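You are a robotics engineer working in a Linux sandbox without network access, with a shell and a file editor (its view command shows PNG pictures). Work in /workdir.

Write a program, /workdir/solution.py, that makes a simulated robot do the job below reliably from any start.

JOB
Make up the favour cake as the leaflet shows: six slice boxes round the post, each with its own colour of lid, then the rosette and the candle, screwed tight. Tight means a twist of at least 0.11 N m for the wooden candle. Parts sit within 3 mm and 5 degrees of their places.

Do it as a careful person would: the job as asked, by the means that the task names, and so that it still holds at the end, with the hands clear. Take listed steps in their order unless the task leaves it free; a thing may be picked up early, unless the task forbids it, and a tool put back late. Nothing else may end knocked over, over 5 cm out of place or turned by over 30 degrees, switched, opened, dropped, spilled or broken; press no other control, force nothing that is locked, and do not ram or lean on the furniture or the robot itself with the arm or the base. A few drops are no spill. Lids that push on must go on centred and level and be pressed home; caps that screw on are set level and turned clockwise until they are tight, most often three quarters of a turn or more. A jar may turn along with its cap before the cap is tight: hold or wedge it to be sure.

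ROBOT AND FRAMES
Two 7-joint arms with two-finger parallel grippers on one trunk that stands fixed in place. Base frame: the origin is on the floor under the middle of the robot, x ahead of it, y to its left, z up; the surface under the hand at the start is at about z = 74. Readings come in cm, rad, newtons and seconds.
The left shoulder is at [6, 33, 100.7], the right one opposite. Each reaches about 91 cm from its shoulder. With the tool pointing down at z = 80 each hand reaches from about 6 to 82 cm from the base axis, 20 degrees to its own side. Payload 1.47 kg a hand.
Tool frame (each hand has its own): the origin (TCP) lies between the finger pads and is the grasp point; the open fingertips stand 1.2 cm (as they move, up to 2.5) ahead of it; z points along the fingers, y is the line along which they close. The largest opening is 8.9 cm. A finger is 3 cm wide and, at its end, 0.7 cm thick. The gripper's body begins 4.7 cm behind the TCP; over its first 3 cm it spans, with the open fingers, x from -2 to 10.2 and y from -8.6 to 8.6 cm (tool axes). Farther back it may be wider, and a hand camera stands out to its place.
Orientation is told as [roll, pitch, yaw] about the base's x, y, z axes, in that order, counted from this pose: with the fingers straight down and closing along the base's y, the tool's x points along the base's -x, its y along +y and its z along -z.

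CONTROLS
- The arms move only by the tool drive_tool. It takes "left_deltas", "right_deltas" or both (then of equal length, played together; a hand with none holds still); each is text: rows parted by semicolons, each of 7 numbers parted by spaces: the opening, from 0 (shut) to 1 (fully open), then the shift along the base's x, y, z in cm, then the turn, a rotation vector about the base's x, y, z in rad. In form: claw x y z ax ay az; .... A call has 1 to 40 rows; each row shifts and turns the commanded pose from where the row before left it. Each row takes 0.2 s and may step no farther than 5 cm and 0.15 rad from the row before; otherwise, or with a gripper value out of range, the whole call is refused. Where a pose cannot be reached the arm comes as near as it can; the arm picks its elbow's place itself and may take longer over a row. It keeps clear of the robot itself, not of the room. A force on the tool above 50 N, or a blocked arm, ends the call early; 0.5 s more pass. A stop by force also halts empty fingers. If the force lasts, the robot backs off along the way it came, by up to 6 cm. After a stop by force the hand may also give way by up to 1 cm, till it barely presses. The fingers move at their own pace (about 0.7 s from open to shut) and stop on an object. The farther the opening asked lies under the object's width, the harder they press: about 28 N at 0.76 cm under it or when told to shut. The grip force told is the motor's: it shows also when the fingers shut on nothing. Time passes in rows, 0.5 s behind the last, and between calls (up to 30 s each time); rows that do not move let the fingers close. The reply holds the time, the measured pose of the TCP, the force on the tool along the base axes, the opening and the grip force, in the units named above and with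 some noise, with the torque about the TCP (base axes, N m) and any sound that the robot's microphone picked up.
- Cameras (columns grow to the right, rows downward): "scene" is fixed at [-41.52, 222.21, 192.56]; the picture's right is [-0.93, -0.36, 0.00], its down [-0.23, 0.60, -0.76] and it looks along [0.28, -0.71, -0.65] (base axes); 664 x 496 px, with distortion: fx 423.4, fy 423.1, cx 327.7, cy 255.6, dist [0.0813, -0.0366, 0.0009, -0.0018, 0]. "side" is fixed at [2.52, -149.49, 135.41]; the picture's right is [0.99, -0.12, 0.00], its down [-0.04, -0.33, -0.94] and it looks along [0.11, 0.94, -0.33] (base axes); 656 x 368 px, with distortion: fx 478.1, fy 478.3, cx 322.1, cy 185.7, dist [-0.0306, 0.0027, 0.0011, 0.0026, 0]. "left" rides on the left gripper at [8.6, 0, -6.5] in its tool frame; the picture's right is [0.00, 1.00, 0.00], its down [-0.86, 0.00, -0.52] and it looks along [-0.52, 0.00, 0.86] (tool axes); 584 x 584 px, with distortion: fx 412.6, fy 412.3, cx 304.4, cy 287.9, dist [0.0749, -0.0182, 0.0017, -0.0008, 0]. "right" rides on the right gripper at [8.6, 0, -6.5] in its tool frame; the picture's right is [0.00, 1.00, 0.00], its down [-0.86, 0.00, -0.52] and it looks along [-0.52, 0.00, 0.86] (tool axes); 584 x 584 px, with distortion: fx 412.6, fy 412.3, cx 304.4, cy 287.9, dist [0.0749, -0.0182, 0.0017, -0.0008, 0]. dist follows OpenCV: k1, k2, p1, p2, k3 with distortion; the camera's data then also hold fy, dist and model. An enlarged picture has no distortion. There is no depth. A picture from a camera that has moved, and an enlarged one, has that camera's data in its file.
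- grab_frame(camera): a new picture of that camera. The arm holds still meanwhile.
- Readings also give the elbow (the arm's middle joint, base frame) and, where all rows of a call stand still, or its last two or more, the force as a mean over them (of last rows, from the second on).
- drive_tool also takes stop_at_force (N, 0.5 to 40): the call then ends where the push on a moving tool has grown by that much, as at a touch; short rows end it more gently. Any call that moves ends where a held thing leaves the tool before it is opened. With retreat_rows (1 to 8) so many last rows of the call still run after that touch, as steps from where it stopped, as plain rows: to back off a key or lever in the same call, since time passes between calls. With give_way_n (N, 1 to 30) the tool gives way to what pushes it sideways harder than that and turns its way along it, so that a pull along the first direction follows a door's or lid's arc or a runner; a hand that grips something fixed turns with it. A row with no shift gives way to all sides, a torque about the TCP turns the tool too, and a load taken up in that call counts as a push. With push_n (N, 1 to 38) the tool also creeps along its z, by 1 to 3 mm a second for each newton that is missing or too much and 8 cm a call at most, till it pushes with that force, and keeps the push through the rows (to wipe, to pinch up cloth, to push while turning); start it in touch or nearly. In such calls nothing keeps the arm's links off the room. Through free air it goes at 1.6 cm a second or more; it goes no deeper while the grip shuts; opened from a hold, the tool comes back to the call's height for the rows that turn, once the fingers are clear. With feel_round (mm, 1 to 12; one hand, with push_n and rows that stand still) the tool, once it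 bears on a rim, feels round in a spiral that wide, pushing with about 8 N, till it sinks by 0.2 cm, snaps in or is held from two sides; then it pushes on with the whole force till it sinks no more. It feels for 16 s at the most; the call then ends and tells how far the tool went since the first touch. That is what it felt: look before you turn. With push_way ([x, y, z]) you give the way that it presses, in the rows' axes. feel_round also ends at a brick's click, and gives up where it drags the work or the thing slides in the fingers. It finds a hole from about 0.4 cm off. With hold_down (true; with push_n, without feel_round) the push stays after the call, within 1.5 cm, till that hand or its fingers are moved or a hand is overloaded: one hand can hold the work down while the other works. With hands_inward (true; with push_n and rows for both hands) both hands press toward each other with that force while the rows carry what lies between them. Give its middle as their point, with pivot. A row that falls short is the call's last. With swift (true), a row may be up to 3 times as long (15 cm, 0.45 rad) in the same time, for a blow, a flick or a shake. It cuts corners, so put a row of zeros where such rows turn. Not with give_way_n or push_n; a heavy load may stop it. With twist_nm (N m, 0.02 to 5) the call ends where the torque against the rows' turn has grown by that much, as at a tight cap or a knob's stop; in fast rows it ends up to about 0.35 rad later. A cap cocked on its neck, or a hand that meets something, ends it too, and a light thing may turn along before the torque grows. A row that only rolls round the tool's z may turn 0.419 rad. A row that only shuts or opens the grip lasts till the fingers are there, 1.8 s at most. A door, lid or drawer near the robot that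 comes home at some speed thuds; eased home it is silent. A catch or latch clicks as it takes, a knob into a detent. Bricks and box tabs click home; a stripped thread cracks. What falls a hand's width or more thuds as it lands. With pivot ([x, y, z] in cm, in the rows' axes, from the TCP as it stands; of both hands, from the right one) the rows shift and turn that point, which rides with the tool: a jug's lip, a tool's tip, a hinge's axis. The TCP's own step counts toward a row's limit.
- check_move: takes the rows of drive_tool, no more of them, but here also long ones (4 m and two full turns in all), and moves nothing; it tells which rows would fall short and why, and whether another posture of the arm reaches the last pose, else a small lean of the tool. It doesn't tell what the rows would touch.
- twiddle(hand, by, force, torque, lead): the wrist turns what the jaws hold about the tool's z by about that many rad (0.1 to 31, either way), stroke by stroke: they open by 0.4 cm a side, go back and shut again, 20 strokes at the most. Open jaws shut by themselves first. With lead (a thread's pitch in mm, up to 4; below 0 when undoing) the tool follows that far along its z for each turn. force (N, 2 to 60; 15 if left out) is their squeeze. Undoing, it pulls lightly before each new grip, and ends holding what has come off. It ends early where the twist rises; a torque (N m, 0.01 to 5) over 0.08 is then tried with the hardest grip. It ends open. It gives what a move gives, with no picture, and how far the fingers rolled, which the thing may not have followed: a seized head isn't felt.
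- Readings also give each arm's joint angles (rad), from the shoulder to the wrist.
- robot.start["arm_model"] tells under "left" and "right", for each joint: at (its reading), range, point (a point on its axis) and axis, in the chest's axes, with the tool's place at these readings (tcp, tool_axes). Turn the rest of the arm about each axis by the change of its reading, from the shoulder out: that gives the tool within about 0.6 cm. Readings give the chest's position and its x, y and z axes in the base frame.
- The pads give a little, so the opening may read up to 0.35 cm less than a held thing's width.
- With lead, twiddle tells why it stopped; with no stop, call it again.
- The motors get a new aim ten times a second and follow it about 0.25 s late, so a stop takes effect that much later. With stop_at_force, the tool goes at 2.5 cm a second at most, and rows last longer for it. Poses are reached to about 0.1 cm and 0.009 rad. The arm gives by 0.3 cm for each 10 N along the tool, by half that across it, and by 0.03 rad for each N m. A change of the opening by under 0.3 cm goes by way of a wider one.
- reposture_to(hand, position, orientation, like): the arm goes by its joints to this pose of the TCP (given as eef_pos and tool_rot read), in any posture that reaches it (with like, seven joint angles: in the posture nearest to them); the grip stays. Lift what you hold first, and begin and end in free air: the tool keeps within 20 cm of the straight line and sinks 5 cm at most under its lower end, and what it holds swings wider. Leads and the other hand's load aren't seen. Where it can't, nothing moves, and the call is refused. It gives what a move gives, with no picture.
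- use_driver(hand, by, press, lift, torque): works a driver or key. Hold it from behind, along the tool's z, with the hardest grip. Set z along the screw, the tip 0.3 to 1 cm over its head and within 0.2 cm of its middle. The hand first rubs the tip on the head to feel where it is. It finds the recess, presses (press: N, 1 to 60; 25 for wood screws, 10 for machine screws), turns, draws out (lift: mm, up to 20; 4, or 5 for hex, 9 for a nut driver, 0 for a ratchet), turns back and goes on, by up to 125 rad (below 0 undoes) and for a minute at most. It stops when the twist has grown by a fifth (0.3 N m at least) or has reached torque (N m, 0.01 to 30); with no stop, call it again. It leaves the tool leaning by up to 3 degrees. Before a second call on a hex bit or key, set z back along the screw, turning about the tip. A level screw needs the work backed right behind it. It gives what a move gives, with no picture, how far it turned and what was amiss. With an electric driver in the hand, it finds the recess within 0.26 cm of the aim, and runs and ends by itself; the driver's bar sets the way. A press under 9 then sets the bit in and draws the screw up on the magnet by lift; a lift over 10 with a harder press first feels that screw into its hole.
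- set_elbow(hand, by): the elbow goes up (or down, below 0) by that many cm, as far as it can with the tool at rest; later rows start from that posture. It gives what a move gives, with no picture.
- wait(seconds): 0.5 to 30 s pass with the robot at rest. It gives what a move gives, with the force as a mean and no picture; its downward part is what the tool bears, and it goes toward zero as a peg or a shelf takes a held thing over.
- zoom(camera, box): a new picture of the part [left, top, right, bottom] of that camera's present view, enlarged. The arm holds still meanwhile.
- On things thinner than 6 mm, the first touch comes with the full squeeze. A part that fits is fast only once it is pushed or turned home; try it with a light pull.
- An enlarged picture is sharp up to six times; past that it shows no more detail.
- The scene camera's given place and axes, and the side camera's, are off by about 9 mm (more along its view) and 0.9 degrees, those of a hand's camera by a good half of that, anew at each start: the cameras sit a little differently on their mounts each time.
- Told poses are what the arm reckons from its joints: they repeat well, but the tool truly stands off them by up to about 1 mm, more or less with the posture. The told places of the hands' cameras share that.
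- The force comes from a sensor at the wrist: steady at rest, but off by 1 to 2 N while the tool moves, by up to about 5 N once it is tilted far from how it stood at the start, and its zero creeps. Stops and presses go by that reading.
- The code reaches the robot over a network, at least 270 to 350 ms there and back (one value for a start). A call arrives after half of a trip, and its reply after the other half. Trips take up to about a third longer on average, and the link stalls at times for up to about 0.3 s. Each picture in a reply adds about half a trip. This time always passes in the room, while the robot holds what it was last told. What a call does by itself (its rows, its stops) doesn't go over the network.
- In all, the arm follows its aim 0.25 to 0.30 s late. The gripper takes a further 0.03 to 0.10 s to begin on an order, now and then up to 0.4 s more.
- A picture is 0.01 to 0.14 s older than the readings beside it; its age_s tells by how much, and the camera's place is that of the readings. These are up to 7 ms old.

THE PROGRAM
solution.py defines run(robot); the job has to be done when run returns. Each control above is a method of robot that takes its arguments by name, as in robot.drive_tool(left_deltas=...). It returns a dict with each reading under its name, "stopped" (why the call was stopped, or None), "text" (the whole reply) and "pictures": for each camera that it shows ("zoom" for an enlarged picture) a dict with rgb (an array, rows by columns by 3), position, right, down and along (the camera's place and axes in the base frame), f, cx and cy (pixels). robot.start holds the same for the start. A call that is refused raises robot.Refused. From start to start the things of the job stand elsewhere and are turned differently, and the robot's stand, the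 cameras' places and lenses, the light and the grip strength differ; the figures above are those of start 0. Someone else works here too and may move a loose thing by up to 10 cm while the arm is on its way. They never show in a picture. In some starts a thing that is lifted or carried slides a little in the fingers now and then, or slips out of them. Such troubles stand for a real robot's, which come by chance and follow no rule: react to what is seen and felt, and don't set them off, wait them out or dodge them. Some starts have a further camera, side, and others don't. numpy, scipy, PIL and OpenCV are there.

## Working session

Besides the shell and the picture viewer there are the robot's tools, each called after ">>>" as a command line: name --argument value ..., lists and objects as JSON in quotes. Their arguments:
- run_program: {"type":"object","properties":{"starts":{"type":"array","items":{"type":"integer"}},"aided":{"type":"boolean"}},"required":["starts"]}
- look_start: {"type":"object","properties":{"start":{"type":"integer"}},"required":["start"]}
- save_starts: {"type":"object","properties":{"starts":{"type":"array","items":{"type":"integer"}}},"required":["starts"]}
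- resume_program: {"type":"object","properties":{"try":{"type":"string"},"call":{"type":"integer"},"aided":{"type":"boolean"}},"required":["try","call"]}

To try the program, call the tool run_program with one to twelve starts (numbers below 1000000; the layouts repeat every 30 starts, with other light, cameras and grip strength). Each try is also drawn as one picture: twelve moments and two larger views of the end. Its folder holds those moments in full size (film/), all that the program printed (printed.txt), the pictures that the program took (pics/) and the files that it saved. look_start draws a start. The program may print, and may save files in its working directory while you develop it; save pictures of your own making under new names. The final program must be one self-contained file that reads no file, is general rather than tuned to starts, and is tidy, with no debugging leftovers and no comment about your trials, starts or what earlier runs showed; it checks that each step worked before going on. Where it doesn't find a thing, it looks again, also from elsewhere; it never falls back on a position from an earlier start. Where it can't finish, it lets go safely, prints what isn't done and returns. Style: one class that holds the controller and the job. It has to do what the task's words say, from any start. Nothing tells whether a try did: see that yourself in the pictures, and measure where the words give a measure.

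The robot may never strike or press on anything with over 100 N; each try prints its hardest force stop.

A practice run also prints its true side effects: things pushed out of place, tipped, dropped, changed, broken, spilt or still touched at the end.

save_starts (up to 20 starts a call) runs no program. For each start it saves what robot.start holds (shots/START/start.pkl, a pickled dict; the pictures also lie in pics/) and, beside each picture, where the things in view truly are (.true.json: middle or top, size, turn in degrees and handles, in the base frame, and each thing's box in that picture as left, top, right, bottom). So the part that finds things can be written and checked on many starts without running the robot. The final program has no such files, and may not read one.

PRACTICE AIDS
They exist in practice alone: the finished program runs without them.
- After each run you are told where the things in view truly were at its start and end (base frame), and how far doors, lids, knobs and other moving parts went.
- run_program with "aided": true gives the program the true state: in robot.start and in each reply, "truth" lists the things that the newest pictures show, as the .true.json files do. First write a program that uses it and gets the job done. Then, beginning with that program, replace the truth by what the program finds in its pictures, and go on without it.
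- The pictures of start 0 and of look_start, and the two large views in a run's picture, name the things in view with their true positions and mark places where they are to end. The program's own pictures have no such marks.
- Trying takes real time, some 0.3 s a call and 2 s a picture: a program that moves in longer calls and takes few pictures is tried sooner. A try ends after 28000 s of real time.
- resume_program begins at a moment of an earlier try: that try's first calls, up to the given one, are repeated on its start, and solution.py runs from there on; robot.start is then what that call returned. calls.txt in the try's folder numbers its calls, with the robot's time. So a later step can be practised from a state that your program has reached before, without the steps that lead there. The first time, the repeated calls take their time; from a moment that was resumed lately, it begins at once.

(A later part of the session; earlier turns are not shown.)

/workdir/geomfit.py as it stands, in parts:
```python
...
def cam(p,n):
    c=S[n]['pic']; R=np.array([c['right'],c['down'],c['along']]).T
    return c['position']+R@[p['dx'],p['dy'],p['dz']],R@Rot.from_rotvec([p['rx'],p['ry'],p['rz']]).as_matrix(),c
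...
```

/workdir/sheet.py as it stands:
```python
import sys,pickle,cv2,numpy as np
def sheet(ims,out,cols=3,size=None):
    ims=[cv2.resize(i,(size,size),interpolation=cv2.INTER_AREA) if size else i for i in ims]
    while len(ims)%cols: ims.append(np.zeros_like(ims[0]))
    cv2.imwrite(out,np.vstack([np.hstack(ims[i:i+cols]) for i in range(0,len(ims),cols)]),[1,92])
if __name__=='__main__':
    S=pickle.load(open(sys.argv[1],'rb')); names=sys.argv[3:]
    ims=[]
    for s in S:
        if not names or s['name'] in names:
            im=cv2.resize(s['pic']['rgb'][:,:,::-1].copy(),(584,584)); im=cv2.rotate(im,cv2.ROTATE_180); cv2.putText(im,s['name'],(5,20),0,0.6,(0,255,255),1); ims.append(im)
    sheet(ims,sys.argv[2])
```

View /workdir/view/a.jpg

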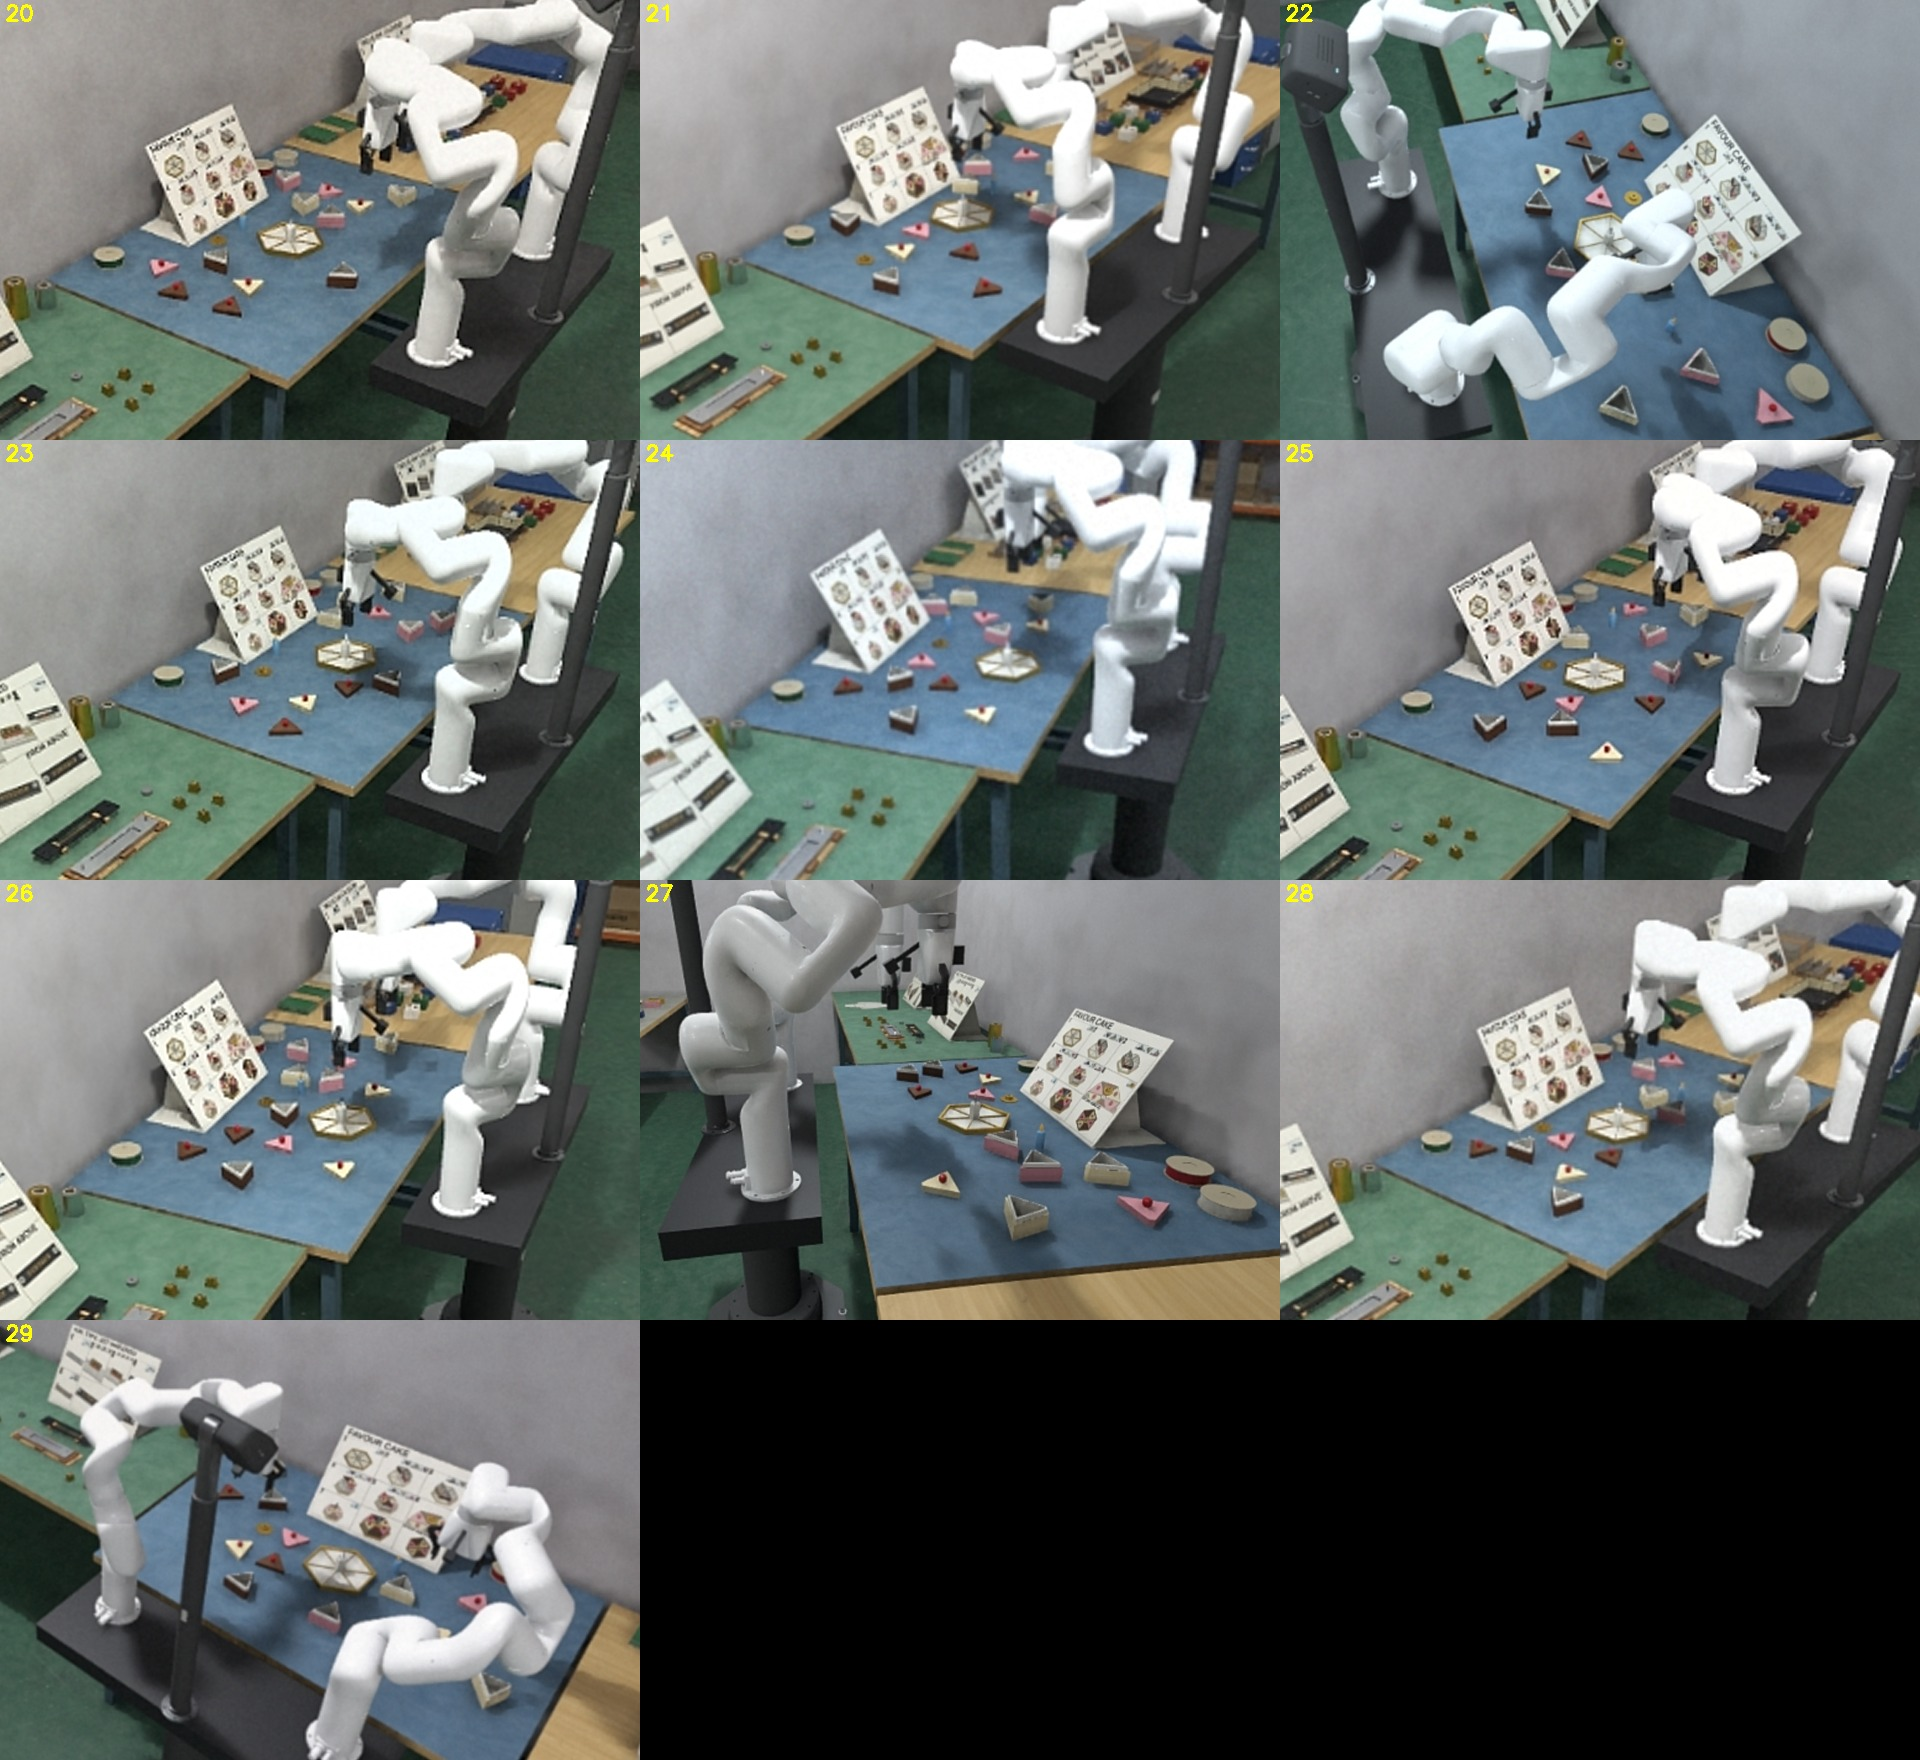

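```bash
cd /workdir; for s in 3 12; do echo == $s; tail -62 runs/007_start$s/printed.txt | cut -c1-190 | head -48; done; grep -n -i -A3 "twid\|rolled\|twist" runs/006_start0/printed.txt | cut -c1-330 | tail -30
```

```text
== 3
      TRUE wooden candle [39.2, 1.5, 84.4] -127.0 0 [81.1, 87.7]
      TRUE cake board [39.2, 1.5, 78.0] -104.0 0 [74.0, 82.1]
 217.9 right roll -0.06 yaw 0.131 [39.45, 1.61, 85.39] F [-4.7, -5.9, 21.9] T [-0.12, 0.11, -0.01] w 1.95 28.2 q7 -2.351  []
 219.3 right roll -0.06 yaw 0.071 [39.51, 1.62, 85.21] F [-3.5, -5.9, 22.9] T [-0.13, 0.13, 0.07] w 1.95 28.2 q7 -2.292  []
 220.8 right roll -0.06 yaw 0.017 [39.57, 1.62, 85.08] F [-3.8, -6.6, 24.1] T [-0.2, 0.11, 0.06] w 2.0 28.2 q7 -2.236  []
 222.2 right roll -0.06 yaw -0.045 [39.59, 1.63, 85.06] F [-3.9, -5.7, 23.7] T [-0.21, 0.12, 0.09] w 2.0 27.5 q7 -2.173  []
      TRUE wooden candle [39.4, 1.6, 84.4] -131.0 0 [81.1, 87.7]
      TRUE cake board [39.4, 1.6, 78.0] -105.0 0 [74.0, 82.1]
 224.1 right roll -0.06 yaw -0.105 [39.61, 1.62, 85.05] F [-2.5, -4.4, 23.1] T [-0.21, 0.01, 0.09] w 2.0 27.9 q7 -2.117  []
 225.6 right roll -0.06 yaw -0.161 [39.63, 1.64, 85.06] F [-2.1, -5.2, 23.5] T [-0.22, 0.1, 0.13] w 2.0 28.2 q7 -2.059  []
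 227.0 right roll -0.06 yaw -0.222 [39.64, 1.63, 85.05] F [-2.0, -5.7, 23.3] T [-0.14, 0.14, 0.1] w 2.0 27.7 q7 -2.0  []
 228.4 right roll -0.06 yaw -0.281 [39.67, 1.62, 85.05] F [-2.8, -6.1, 25.0] T [-0.19, 0.08, 0.15] w 2.0 27.8 q7 -1.944  []
      TRUE wooden candle [39.4, 1.7, 84.4] -136.0 0 [81.1, 87.7]
      TRUE cake board [39.4, 1.7, 78.0] -105.0 0 [74.0, 82.1]
 230.4 right roll -0.06 yaw -0.347 [39.69, 1.6, 85.03] F [-3.2, -7.1, 25.5] T [-0.16, 0.08, 0.19] w 1.95 27.5 q7 -1.88  []
 231.8 right roll -0.06 yaw -0.403 [39.72, 1.59, 85.03] F [-2.1, -7.3, 23.9] T [-0.17, 0.11, 0.24] w 1.95 27.9 q7 -1.829  []
 233.2 right roll -0.06 yaw -0.462 [39.73, 1.57, 85.02] F [-1.9, -7.2, 23.5] T [-0.26, 0.04, 0.21] w 2.0 28.2 q7 -1.777  []
 234.7 right roll -0.06 yaw -0.520 [39.72, 1.57, 85.0] F [-2.0, -7.0, 23.1] T [-0.13, 0.08, 0.14] w 2.0 28.0 q7 -1.716  []
      TRUE wooden candle [39.4, 1.8, 84.4] -140.0 0 [81.1, 87.7]
      TRUE cake board [39.4, 1.8, 78.0] -105.0 0 [74.0, 82.1]
 236.6 right roll -0.06 yaw -0.588 [39.76, 1.56, 84.99] F [-0.9, -6.9, 24.8] T [-0.23, 0.22, 0.13] w 2.0 28.0 q7 -1.655  []
 238.1 right roll -0.06 yaw -0.642 [39.77, 1.54, 84.98] F [-1.0, -6.7, 24.7] T [-0.19, 0.1, 0.18] w 2.0 28.3 q7 -1.6  []
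 239.5 right roll -0.06 yaw -0.707 [39.74, 1.54, 84.98] F [-2.6, -7.9, 25.1] T [-0.14, 0.15, 0.07] w 1.95 28.1 q7 -1.539  []
 241.0 right roll -0.06 yaw -0.759 [39.71, 1.57, 84.97] F [-1.6, -7.3, 23.3] T [-0.2, 0.16, 0.19] w 1.95 28.0 q7 -1.487  []
      TRUE wooden candle [39.4, 1.8, 84.4] -141.0 0 [81.1, 87.7]
      TRUE cake board [39.4, 1.8, 78.0] -105.0 0 [74.0, 82.1]
 242.9 right roll -0.06 yaw -0.826 [39.64, 1.58, 84.95] F [-2.9, -7.6, 25.1] T [-0.19, 0.19, 0.19] w 2.0 28.0 q7 -1.419  []
 244.3 right roll -0.06 yaw -0.883 [39.6, 1.61, 84.95] F [-3.7, -6.0, 24.9] T [-0.14, 0.2, 0.17] w 2.0 28.4 q7 -1.361  []
 245.9 right roll -0.06 yaw -0.939 [39.59, 1.65, 84.97] F [-4.1, -6.7, 24.1] T [-0.19, 0.11, 0.24] w 2.0 27.6 q7 -1.306  []
 247.4 right roll -0.06 yaw -1.005 [39.57, 1.68, 84.97] F [-4.1, -5.5, 23.4] T [-0.2, 0.19, 0.16] w 2.0 27.5 q7 -1.253  []
      TRUE wooden candle [39.5, 1.9, 84.4] -142.0 0 [81.1, 87.7]
      TRUE cake board [39.5, 1.9, 78.0] -105.0 0 [74.0, 82.1]
 249.3 right roll -0.06 yaw -1.061 [39.53, 1.73, 84.95] F [-4.7, -5.6, 25.1] T [-0.11, 0.27, 0.09] w 1.95 27.9 q7 -1.192  []
 250.7 right roll -0.06 yaw -1.117 [39.52, 1.78, 84.95] F [-4.9, -4.0, 24.6] T [-0.21, 0.19, 0.19] w 1.95 27.7 q7 -1.14  []
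 252.2 right roll -0.06 yaw -1.175 [39.53, 1.76, 84.95] F [-4.1, -4.0, 24.1] T [-0.09, 0.05, 0.22] w 2.0 28.1 q7 -1.087  []
 253.6 right roll -0.06 yaw -1.237 [39.53, 1.74, 84.96] F [-3.8, -4.5, 25.7] T [-0.17, 0.31, 0.2] w 2.0 28.0 q7 -1.023  []
      TRUE wooden candle [39.5, 1.9, 84.4] -144.0 0 [81.1, 87.7]
      TRUE cake board [39.5, 1.9, 78.0] -105.0 0 [74.0, 82.1]
time_s: 253.6
left_eef_pos: [29.9, 46.09, 102.07]
left_tool_rot: [-0.003, 0.546, 3.142]
left_force: [-0.1, -0.4, 0.5]
left_mean force: [-0.15, -0.36, 0.53]
left_wrist_torque: [0.06, 0.07, 0.07]
left_grip_width: 8.89
left_finger_force: 0.2
left_joint angles: [-0.403, -1.222, -0.278, 2.873, 0.023, 1.004, -0.572]
left_elbow: [-18.3, 24.2, 115.49]
== 12
      TRUE wooden candle [46.5, 0.3, 84.4] 99.0 0 [81.1, 87.7]
      TRUE cake board [46.5, 0.3, 78.0] -160.0 0 [74.0, 82.1]
 218.2 left roll -0.06 yaw -1.834 [46.61, 0.2, 85.09] F [-4.4, 3.4, 16.6] T [0.09, 0.26, 0.08] w 2.0 27.5 q7 2.023  []
 219.7 left roll -0.06 yaw -1.899 [46.61, 0.18, 85.08] F [-4.1, 1.8, 14.6] T [0.12, 0.25, 0.08] w 1.96 27.4 q7 1.96  []
 221.2 left roll -0.06 yaw -1.957 [46.61, 0.15, 85.08] F [-5.1, 3.2, 16.5] T [0.08, 0.18, 0.13] w 1.96 27.9 q7 1.908  []
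 222.7 left roll -0.06 yaw -2.014 [46.63, 0.1, 85.08] F [-3.8, 2.4, 14.2] T [0.05, 0.15, 0.17] w 1.96 28.2 q7 1.852  []
      TRUE wooden candle [46.7, 0.2, 84.4] 93.0 0 [81.1, 87.7]
      TRUE cake board [46.7, 0.2, 78.0] -161.0 0 [74.0, 82.1]
 225.2 left roll -0.06 yaw -2.077 [46.63, 0.07, 85.07] F [-2.6, 0.5, 14.2] T [0.23, 0.27, 0.04] w 2.0 27.8 q7 1.792  []
 226.7 left roll -0.06 yaw -2.134 [46.62, 0.07, 85.07] F [-2.9, 0.8, 14.2] T [0.08, 0.19, 0.18] w 2.0 28.0 q7 1.737  []
 228.1 left roll -0.06 yaw -2.192 [46.63, 0.09, 85.07] F [-3.3, 2.0, 15.7] T [0.13, 0.09, 0.1] w 2.0 28.2 q7 1.686  []
 229.6 left roll -0.06 yaw -2.257 [46.65, 0.1, 85.06] F [-4.4, 2.3, 15.0] T [0.17, 0.16, 0.12] w 2.0 28.2 q7 1.62  []
      TRUE wooden candle [46.7, 0.2, 84.4] 89.0 0 [81.1, 87.7]
      TRUE cake board [46.7, 0.2, 78.0] -161.0 0 [74.0, 82.1]
 231.6 left roll -0.06 yaw -2.314 [46.67, 0.1, 85.05] F [-4.3, 2.0, 14.9] T [0.15, 0.24, 0.1] w 2.0 28.1 q7 1.567  []
 233.2 left roll -0.06 yaw -2.375 [46.66, 0.09, 85.04] F [-3.1, 0.2, 13.9] T [0.1, 0.16, 0.16] w 1.96 28.0 q7 1.511  []
 234.7 left roll -0.06 yaw -2.435 [46.67, 0.11, 85.03] F [-3.7, 2.3, 14.6] T [0.13, 0.16, 0.14] w 2.0 28.1 q7 1.454  []
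 236.2 left roll -0.06 yaw -2.494 [46.67, 0.12, 85.05] F [-1.7, 1.1, 13.5] T [0.09, 0.06, 0.15] w 2.0 27.5 q7 1.396  []
      TRUE wooden candle [46.8, 0.1, 84.4] 88.0 0 [81.1, 87.7]
      TRUE cake board [46.8, 0.1, 78.0] -161.0 0 [74.0, 82.1]
 238.4 left roll -0.06 yaw -2.555 [46.7, 0.14, 85.04] F [-4.1, 2.9, 16.4] T [0.11, 0.13, 0.13] w 2.0 27.9 q7 1.339  []
 239.9 left roll -0.06 yaw -2.616 [46.73, 0.15, 85.03] F [-3.5, 3.1, 15.9] T [0.13, 0.04, 0.11] w 2.0 28.0 q7 1.283  []
 241.4 left roll -0.06 yaw -2.676 [46.75, 0.15, 85.04] F [-0.8, 1.9, 14.8] T [0.17, 0.09, 0.17] w 2.0 27.8 q7 1.227  []
 243.0 left roll -0.06 yaw -2.735 [46.78, 0.16, 85.04] F [-0.7, 1.9, 14.8] T [0.18, 0.04, 0.13] w 1.96 28.0 q7 1.164  []
      TRUE wooden candle [46.8, 0.1, 84.4] 87.0 0 [81.1, 87.7]
      TRUE cake board [46.8, 0.1, 78.0] -161.0 0 [74.0, 82.1]
 244.9 left roll -0.06 yaw -2.793 [46.81, 0.18, 85.03] F [-2.2, 1.4, 14.8] T [0.14, 0.03, 0.15] w 2.0 27.8 q7 1.108  []
 246.4 left roll -0.06 yaw -2.853 [46.81, 0.18, 85.03] F [-0.6, 1.6, 14.4] T [0.1, 0.12, 0.16] w 2.0 28.0 q7 1.049  []
 247.9 left roll -0.06 yaw -2.916 [46.83, 0.17, 85.02] F [-1.5, 3.0, 16.5] T [0.11, 0.03, 0.15] w 2.0 27.8 q7 0.995  []
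 249.4 left roll -0.06 yaw -2.976 [46.86, 0.17, 85.01] F [-0.8, 1.2, 14.1] T [0.13, 0.09, 0.11] w 2.0 27.6 q7 0.935  []
      TRUE wooden candle [46.8, 0.1, 84.4] 86.0 0 [81.1, 87.7]
      TRUE cake board [46.8, 0.1, 78.0] -161.0 0 [74.0, 82.1]
 251.3 left roll -0.06 yaw -3.035 [46.85, 0.16, 85.01] F [-2.7, 2.2, 16.3] T [0.13, 0.07, 0.12] w 1.96 28.0 q7 0.874  []
 252.8 left roll -0.06 yaw -3.094 [46.85, 0.15, 85.0] F [-0.6, 2.1, 14.2] T [0.15, 0.08, 0.17] w 1.96 28.6 q7 0.819  []
 254.4 left roll -0.06 yaw 3.129 [46.86, 0.14, 85.0] F [-1.0, 2.0, 14.5] T [0.12, -0.04, 0.21] w 2.0 28.5 q7 0.768  []
 255.8 left roll -0.06 yaw 3.068 [46.91, 0.08, 85.0] F [-0.9, 1.5, 14.2] T [0.11, 0.01, 0.16] w 2.0 27.9 q7 0.707  []
      TRUE wooden candle [46.8, 0.1, 84.4] 84.0 0 [81.1, 87.7]
      TRUE cake board [46.8, 0.1, 78.0] -161.0 0 [74.0, 82.1]
time_s: 255.8
left_eef_pos: [46.91, 0.08, 85.0]
left_tool_rot: [0.004, 0.011, 3.068]
left_force: [-0.9, 1.5, 14.2]
left_mean force: [-1.03, 1.49, 14.44]
left_wrist_torque: [0.11, 0.01, 0.16]
left_grip_width: 2.0
left_finger_force: 27.9
left_joint angles: [0.375, 0.333, 0.325, 1.99, -0.147, 0.831, 0.707]
left_elbow: [18.7, 26.19, 126.79]
292:fingers rolled: 12.008
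293-strokes: 5
294-      TRUE wooden candle [46.0, -13.0, 84.9] -44.0 0 [81.6, 88.2]
295-      TRUE cake board [46.0, -13.0, 78.0] -38.0 0 [74.0, 82.1]
--
317:fingers rolled: 12.008
318-strokes: 5
319-      TRUE wooden candle [46.2, -12.8, 84.7] -13.0 0 [81.4, 88.0]
320-      TRUE cake board [46.2, -12.8, 78.0] -40.0 0 [74.0, 82.1]
--
342:fingers rolled: 12.008
343-strokes: 5
344-      TRUE wooden candle [46.2, -12.5, 84.4] 18.0 0 [81.1, 87.7]
345-      TRUE cake board [46.2, -12.5, 78.0] -42.0 0 [74.0, 82.1]
--
367:fingers rolled: 1.222
368-strokes: 3
369:stopped: the twist at the wrist rose to the torque asked for
370-      TRUE wooden candle [46.1, -12.6, 84.4] -99.0 0 [81.1, 87.7]
371-      TRUE cake board [46.1, -12.6, 78.0] -46.0 0 [74.0, 82.1]
372- 637.1 right grip [46.09, -12.51, 85.59] F [-0.7, 0.9, -0.2] T [-0.13, -0.1, -0.02] w 4.16 0.1 q7 2.356  []
```

```bash
cd /workdir; python -c "
import pickle,numpy as np,cv2
from sheet import sheet
S=pickle.load(open('runs/006_start0/shots.pkl','rb'))
Z={s['name']:s for s in pickle.load(open('runs/004_start0/shots.pkl','rb'))}
print(list(Z))
ims=[S[i]['pic']['rgb'][:,:,::-1].copy() for i in (71,72,73,74,75,76,77,79,80,84)]+[cv2.resize(Z[n]['pic']['rgb'][:,:,::-1].copy(),(584,584)) for n in('ros_a','candle_side')]
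sheet(ims,'view/a.jpg',4,480)
"
```

```text
['box_top', 'box_a', 'box_side', 'candle_side', 'candle_a', 'board_top', 'board_a', 'board_b', 'board_side', 'post_side', 'rim_side', 'lid_a', 'lid_top', 'lid_side', 'ros_a', 'ros_side']
```

View /workdir/view/a.jpg

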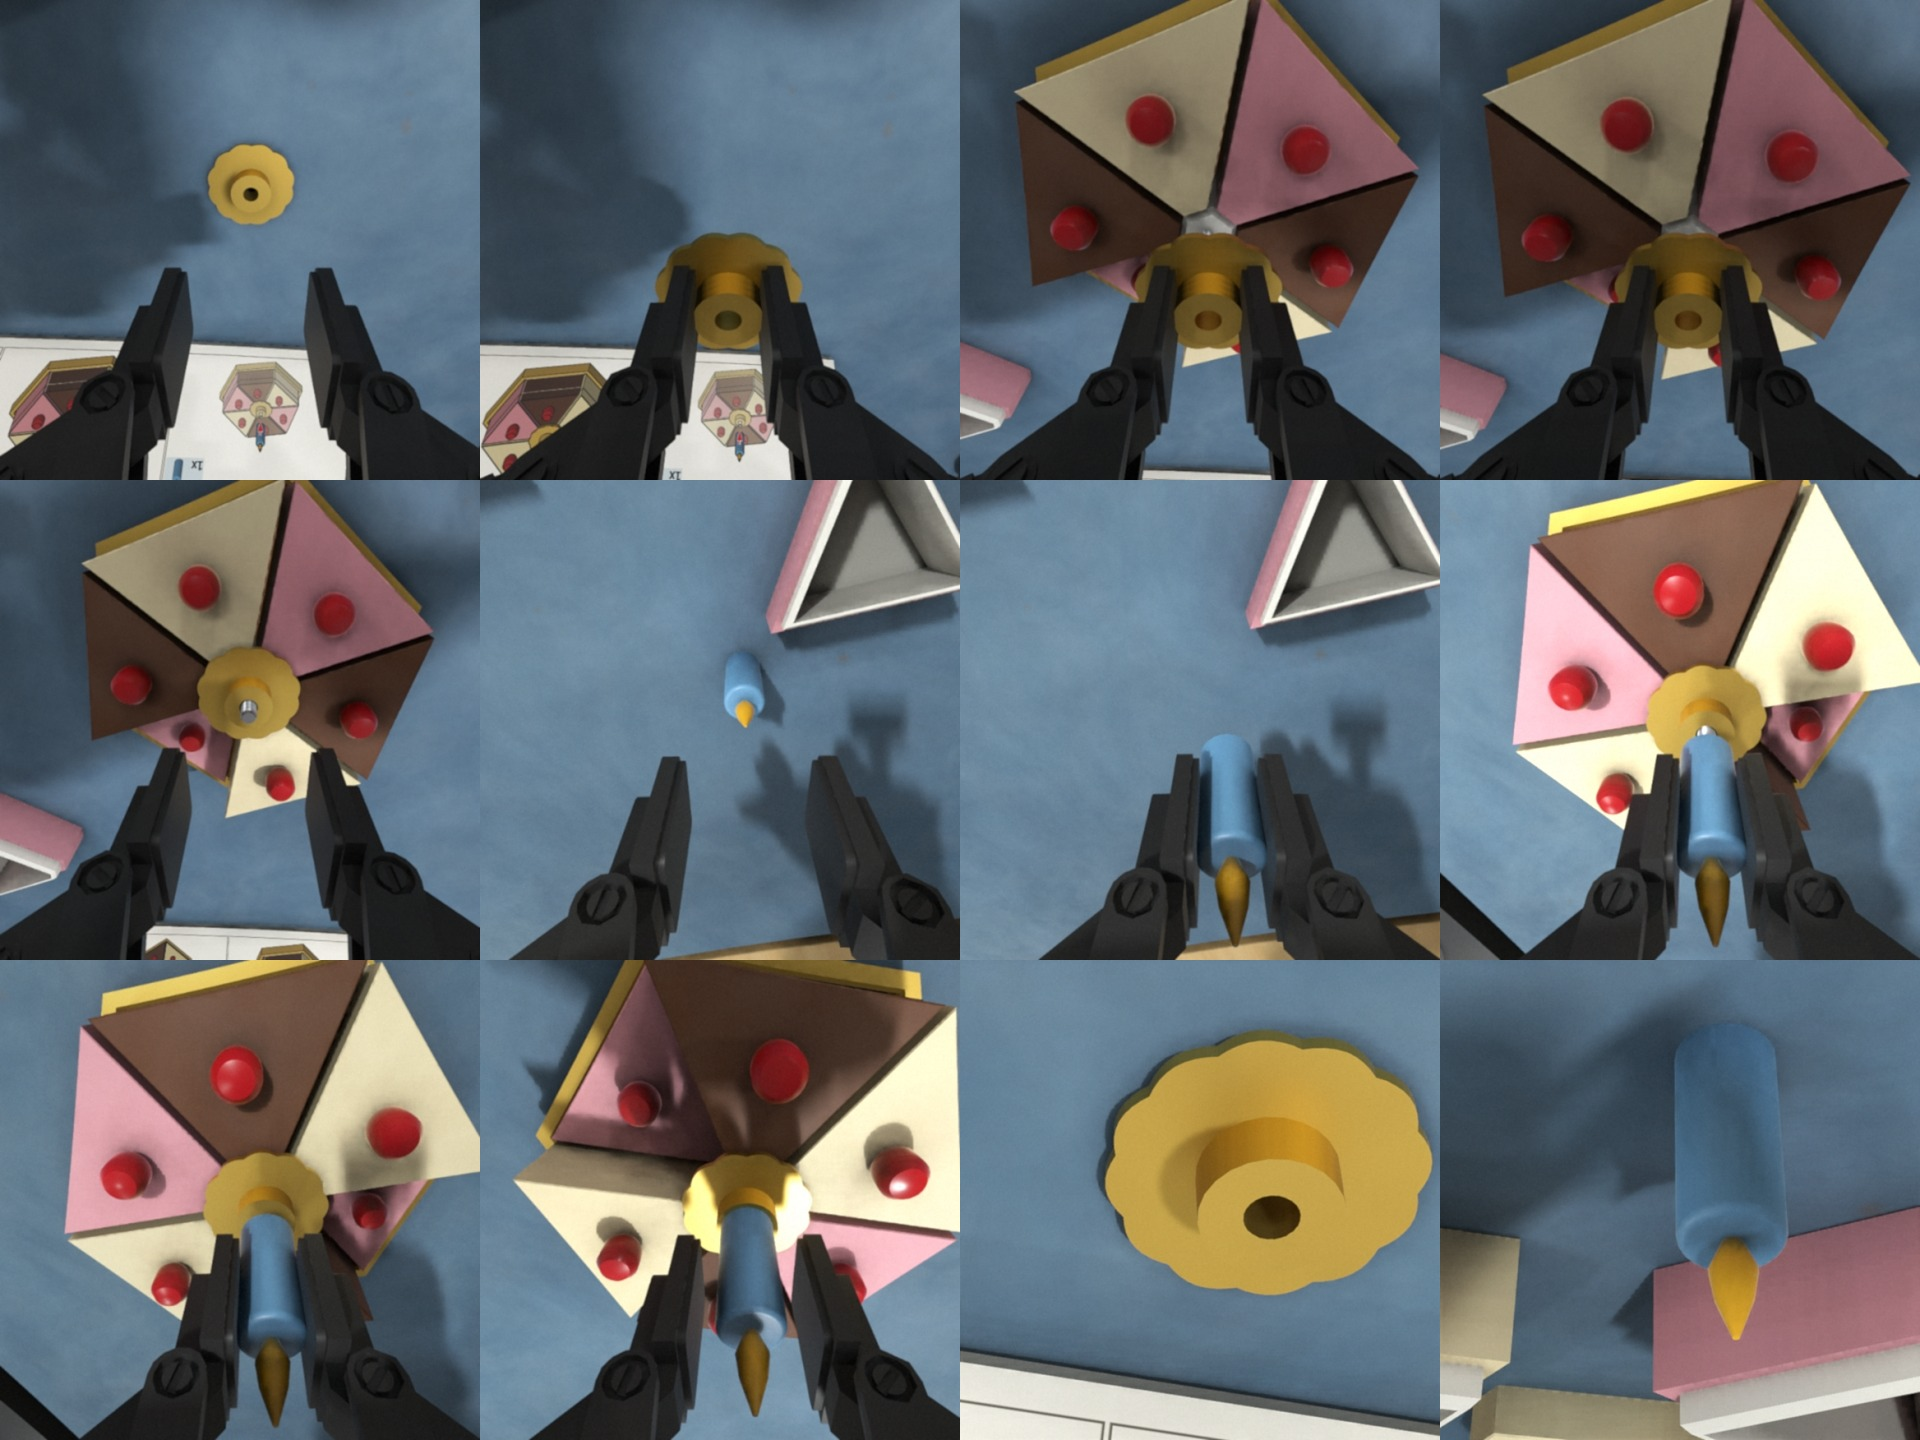

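```bash
cd /workdir; cat > /tmp/m.py <<'E'
import pickle,numpy as np,cv2,io,contextlib
import geomfit as g
p=g.p
# rosette outline from the zoomed view
c=g.S['ros_a']['pic']; im=c['rgb'].astype(float); print(im.shape)
m=((im[...,0]>1.15*im[...,2])&(im[...,0]>120)).astype(np.uint8)
cs=max(cv2.findContours(m,0,1)[0],key=len)[:,0].astype(float)
t,R,_=g.cam(p,'ros_a'); d=np.c_[(cs-[c['cx'],c['cy']])/c['f'],np.ones(len(cs))]@R.T; P=(t+d*((74.3-t[2])/d[:,2:]))[:,:2]
A=np.c_[2*P,np.ones(len(P))]; s=np.linalg.lstsq(A,(P**2).sum(1),rcond=None)[0]; q=P-s[:2]; r=np.hypot(*q.T); a=np.arctan2(q[:,1],q[:,0])
ph=np.angle(((r-r.mean())*np.exp(12j*a)).sum())/12; b=((a-ph)%(np.pi/6))/(np.pi/6)
print([round(np.median(r[(b>=k/12)&(b<(k+1)/12)]),3) for k in range(12)])
ch=set()
for s in range(30):
    st=pickle.load(open(f'shots/{s}/start.pkl','rb')); ch.add(tuple(np.round(st['chest position'],0))); 
print(ch, [k for k in st if k!='pictures'])
print(st['arm_model']['left'])
print([ (round(pickle.load(open(f'shots/{s}/start.pkl','rb'))['left_eef_pos'][2]),round(pickle.load(open(f'shots/{s}/start.pkl','rb'))['right_eef_pos'][2])) for s in range(30)])
E
PYTHONPATH=. python /tmp/m.py; python -c "
import pickle,numpy as np,cv2
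from sheet import sheet
Z={s['name']:s for s in pickle.load(open('runs/004_start0/shots.pkl','rb'))}
sheet([cv2.resize(Z[n]['pic']['rgb'][:,:,::-1].copy(),(584,584)) for n in('candle_side','candle_a','lid_side','rim_side','board_a','box_a')],'view/a.jpg',3)
"
```

```text
Traceback (most recent call last):
  File "/tmp/m.py", line 1, in <module>
    import pickle,numpy as np,cv2,io,contextlib
ModuleNotFoundError: No module named 'cv2'
```

View /workdir/view/a.jpg

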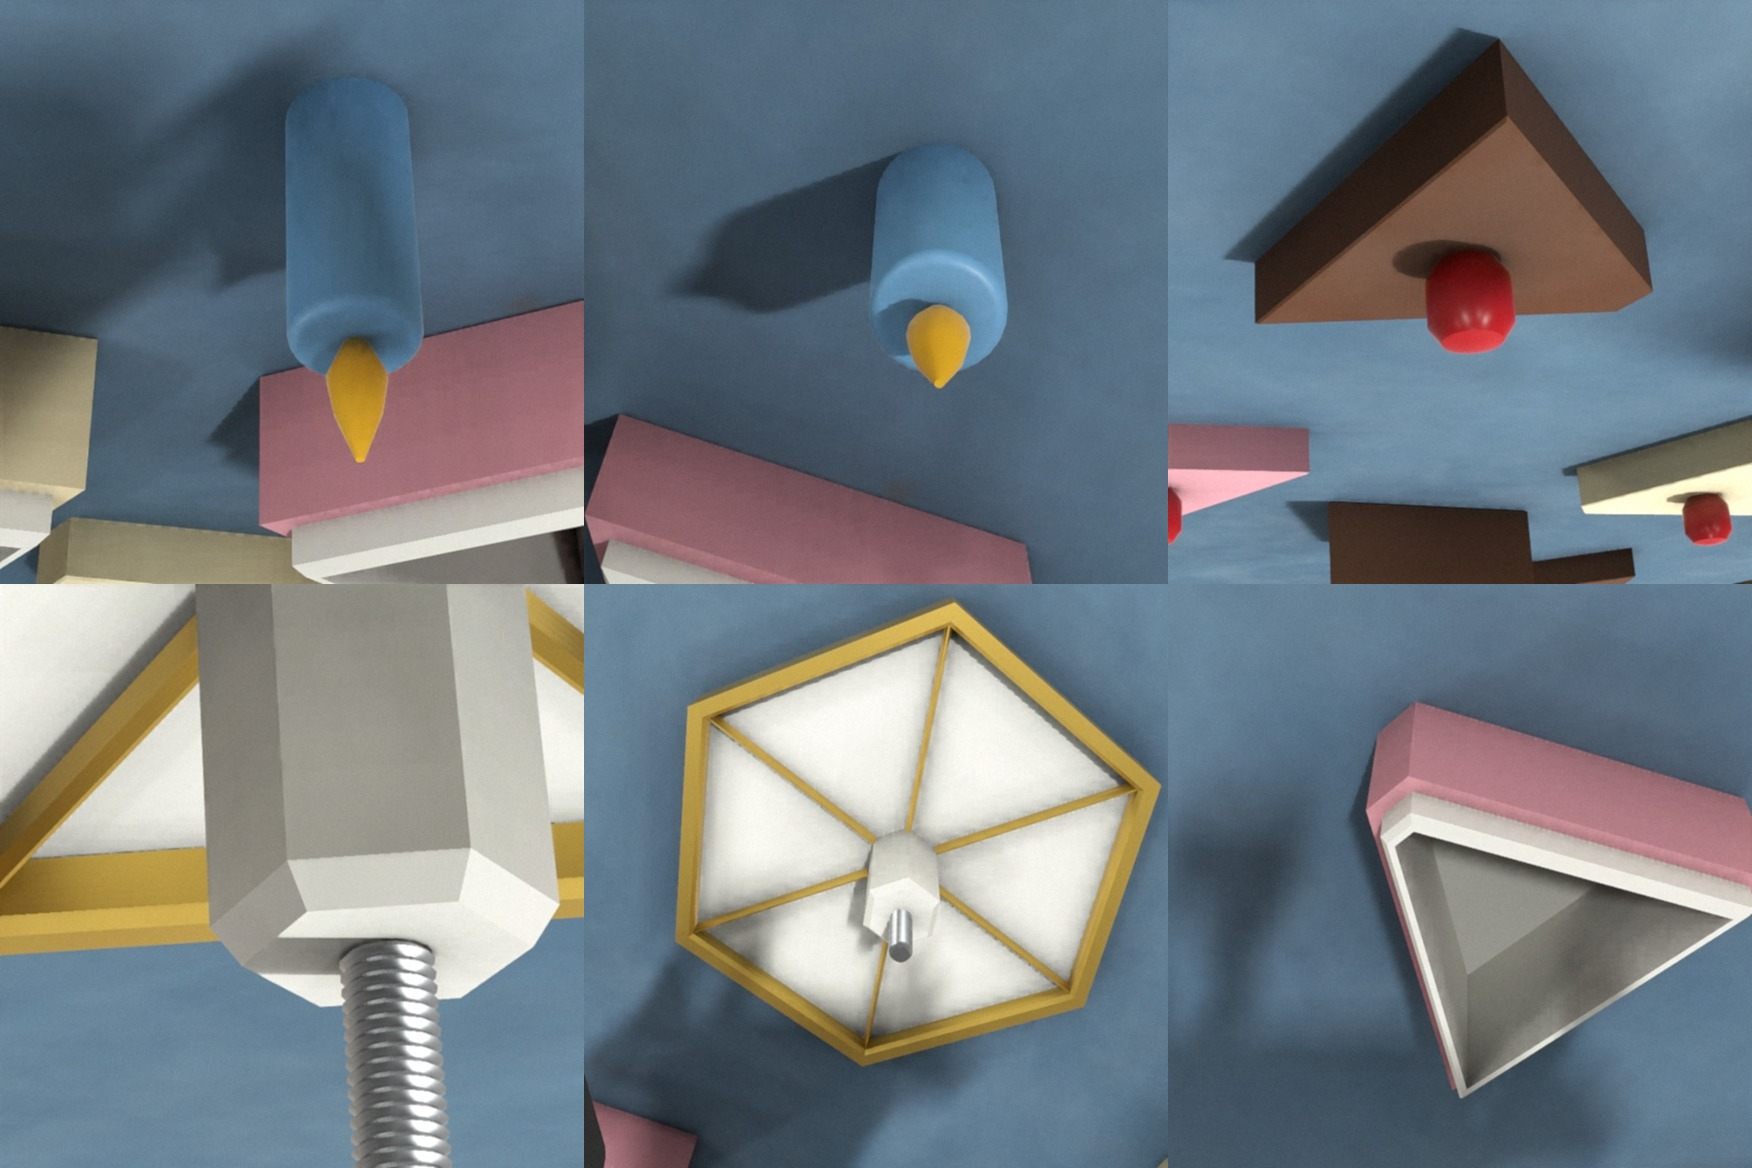

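```bash
cd /workdir; (echo "import sys; sys.path.insert(0,'.')"; cat /tmp/m.py) > /tmp/m2.py; python /tmp/m2.py
```

```text
(584, 584, 3)
[np.float64(2.699), np.float64(2.688), np.float64(2.668), np.float64(2.642), np.float64(2.609), np.float64(2.574), np.float64(2.573), np.float64(2.61), np.float64(2.642), np.float64(2.669), np.float64(2.689), np.float64(2.699)]
{(np.float64(-0.0), np.float64(-0.0), np.float64(101.0))} ['stopped', 'text', 'time_s', 'left_eef_pos', 'left_tool_rot', 'left_force', 'left_wrist_torque', 'left_grip_width', 'left_finger_force', 'left_joint angles', 'left_elbow', 'right_eef_pos', 'right_tool_rot', 'right_force', 'right_wrist_torque', 'right_grip_width', 'right_finger_force', 'right_joint angles', 'right_elbow', 'chest position', 'chest axes', 'arm_model']
{'at': [0.68731, -0.27157, -0.24574, 2.03942, -0.0672, 1.36589, -2.67734], 'range': [[-3.05433, 3.05433], [-2.02458, 2.05949], [-3.05433, 3.05433], [-0.05236, 3.15905], [-3.05433, 3.05433], [-1.65806, 3.10669], [-3.05433, 3.05433]], 'point': [[6.0, 33.0, 0.0], [6.0, 33.0, 0.0], [-0.07, 37.99, 28.23], [4.53, 35.86, 29.59], [36.16, 20.62, 30.21], [36.16, 20.62, 30.21], [42.96, 17.22, 20.51]], 'axis': [[0.0, 0.0, -1.0], [0.6345, 0.773, 0.0], [0.2073, -0.1702, -0.9634], [0.4342, 0.8984, -0.0653], [-0.8758, 0.438, 0.203], [0.4474, 0.8943, 0.0005], [-0.0005, -0.0003, 1.0]], 'slides': [False, False, False, False, False, False, False], 'tcp': [42.97, 17.22, 5.53], 'tool_axes': [[-1.0, -0.0004, -0.0005], [-0.0004, 1.0, 0.0003], [0.0005, 0.0003, -1.0]]}
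[(105, 111), (106, 107), (102, 110), (106, 103), (104, 102), (109, 110), (100, 105), (106, 103), (109, 100), (108, 105), (102, 105), (111, 105), (105, 108), (105, 110), (107, 110), (110, 106), (106, 102), (105, 106), (111, 108), (107, 101), (111, 108), (102, 105), (108, 101), (101, 105), (109, 101), (109, 105), (102, 102), (106, 111), (109, 109), (106, 100)]
```

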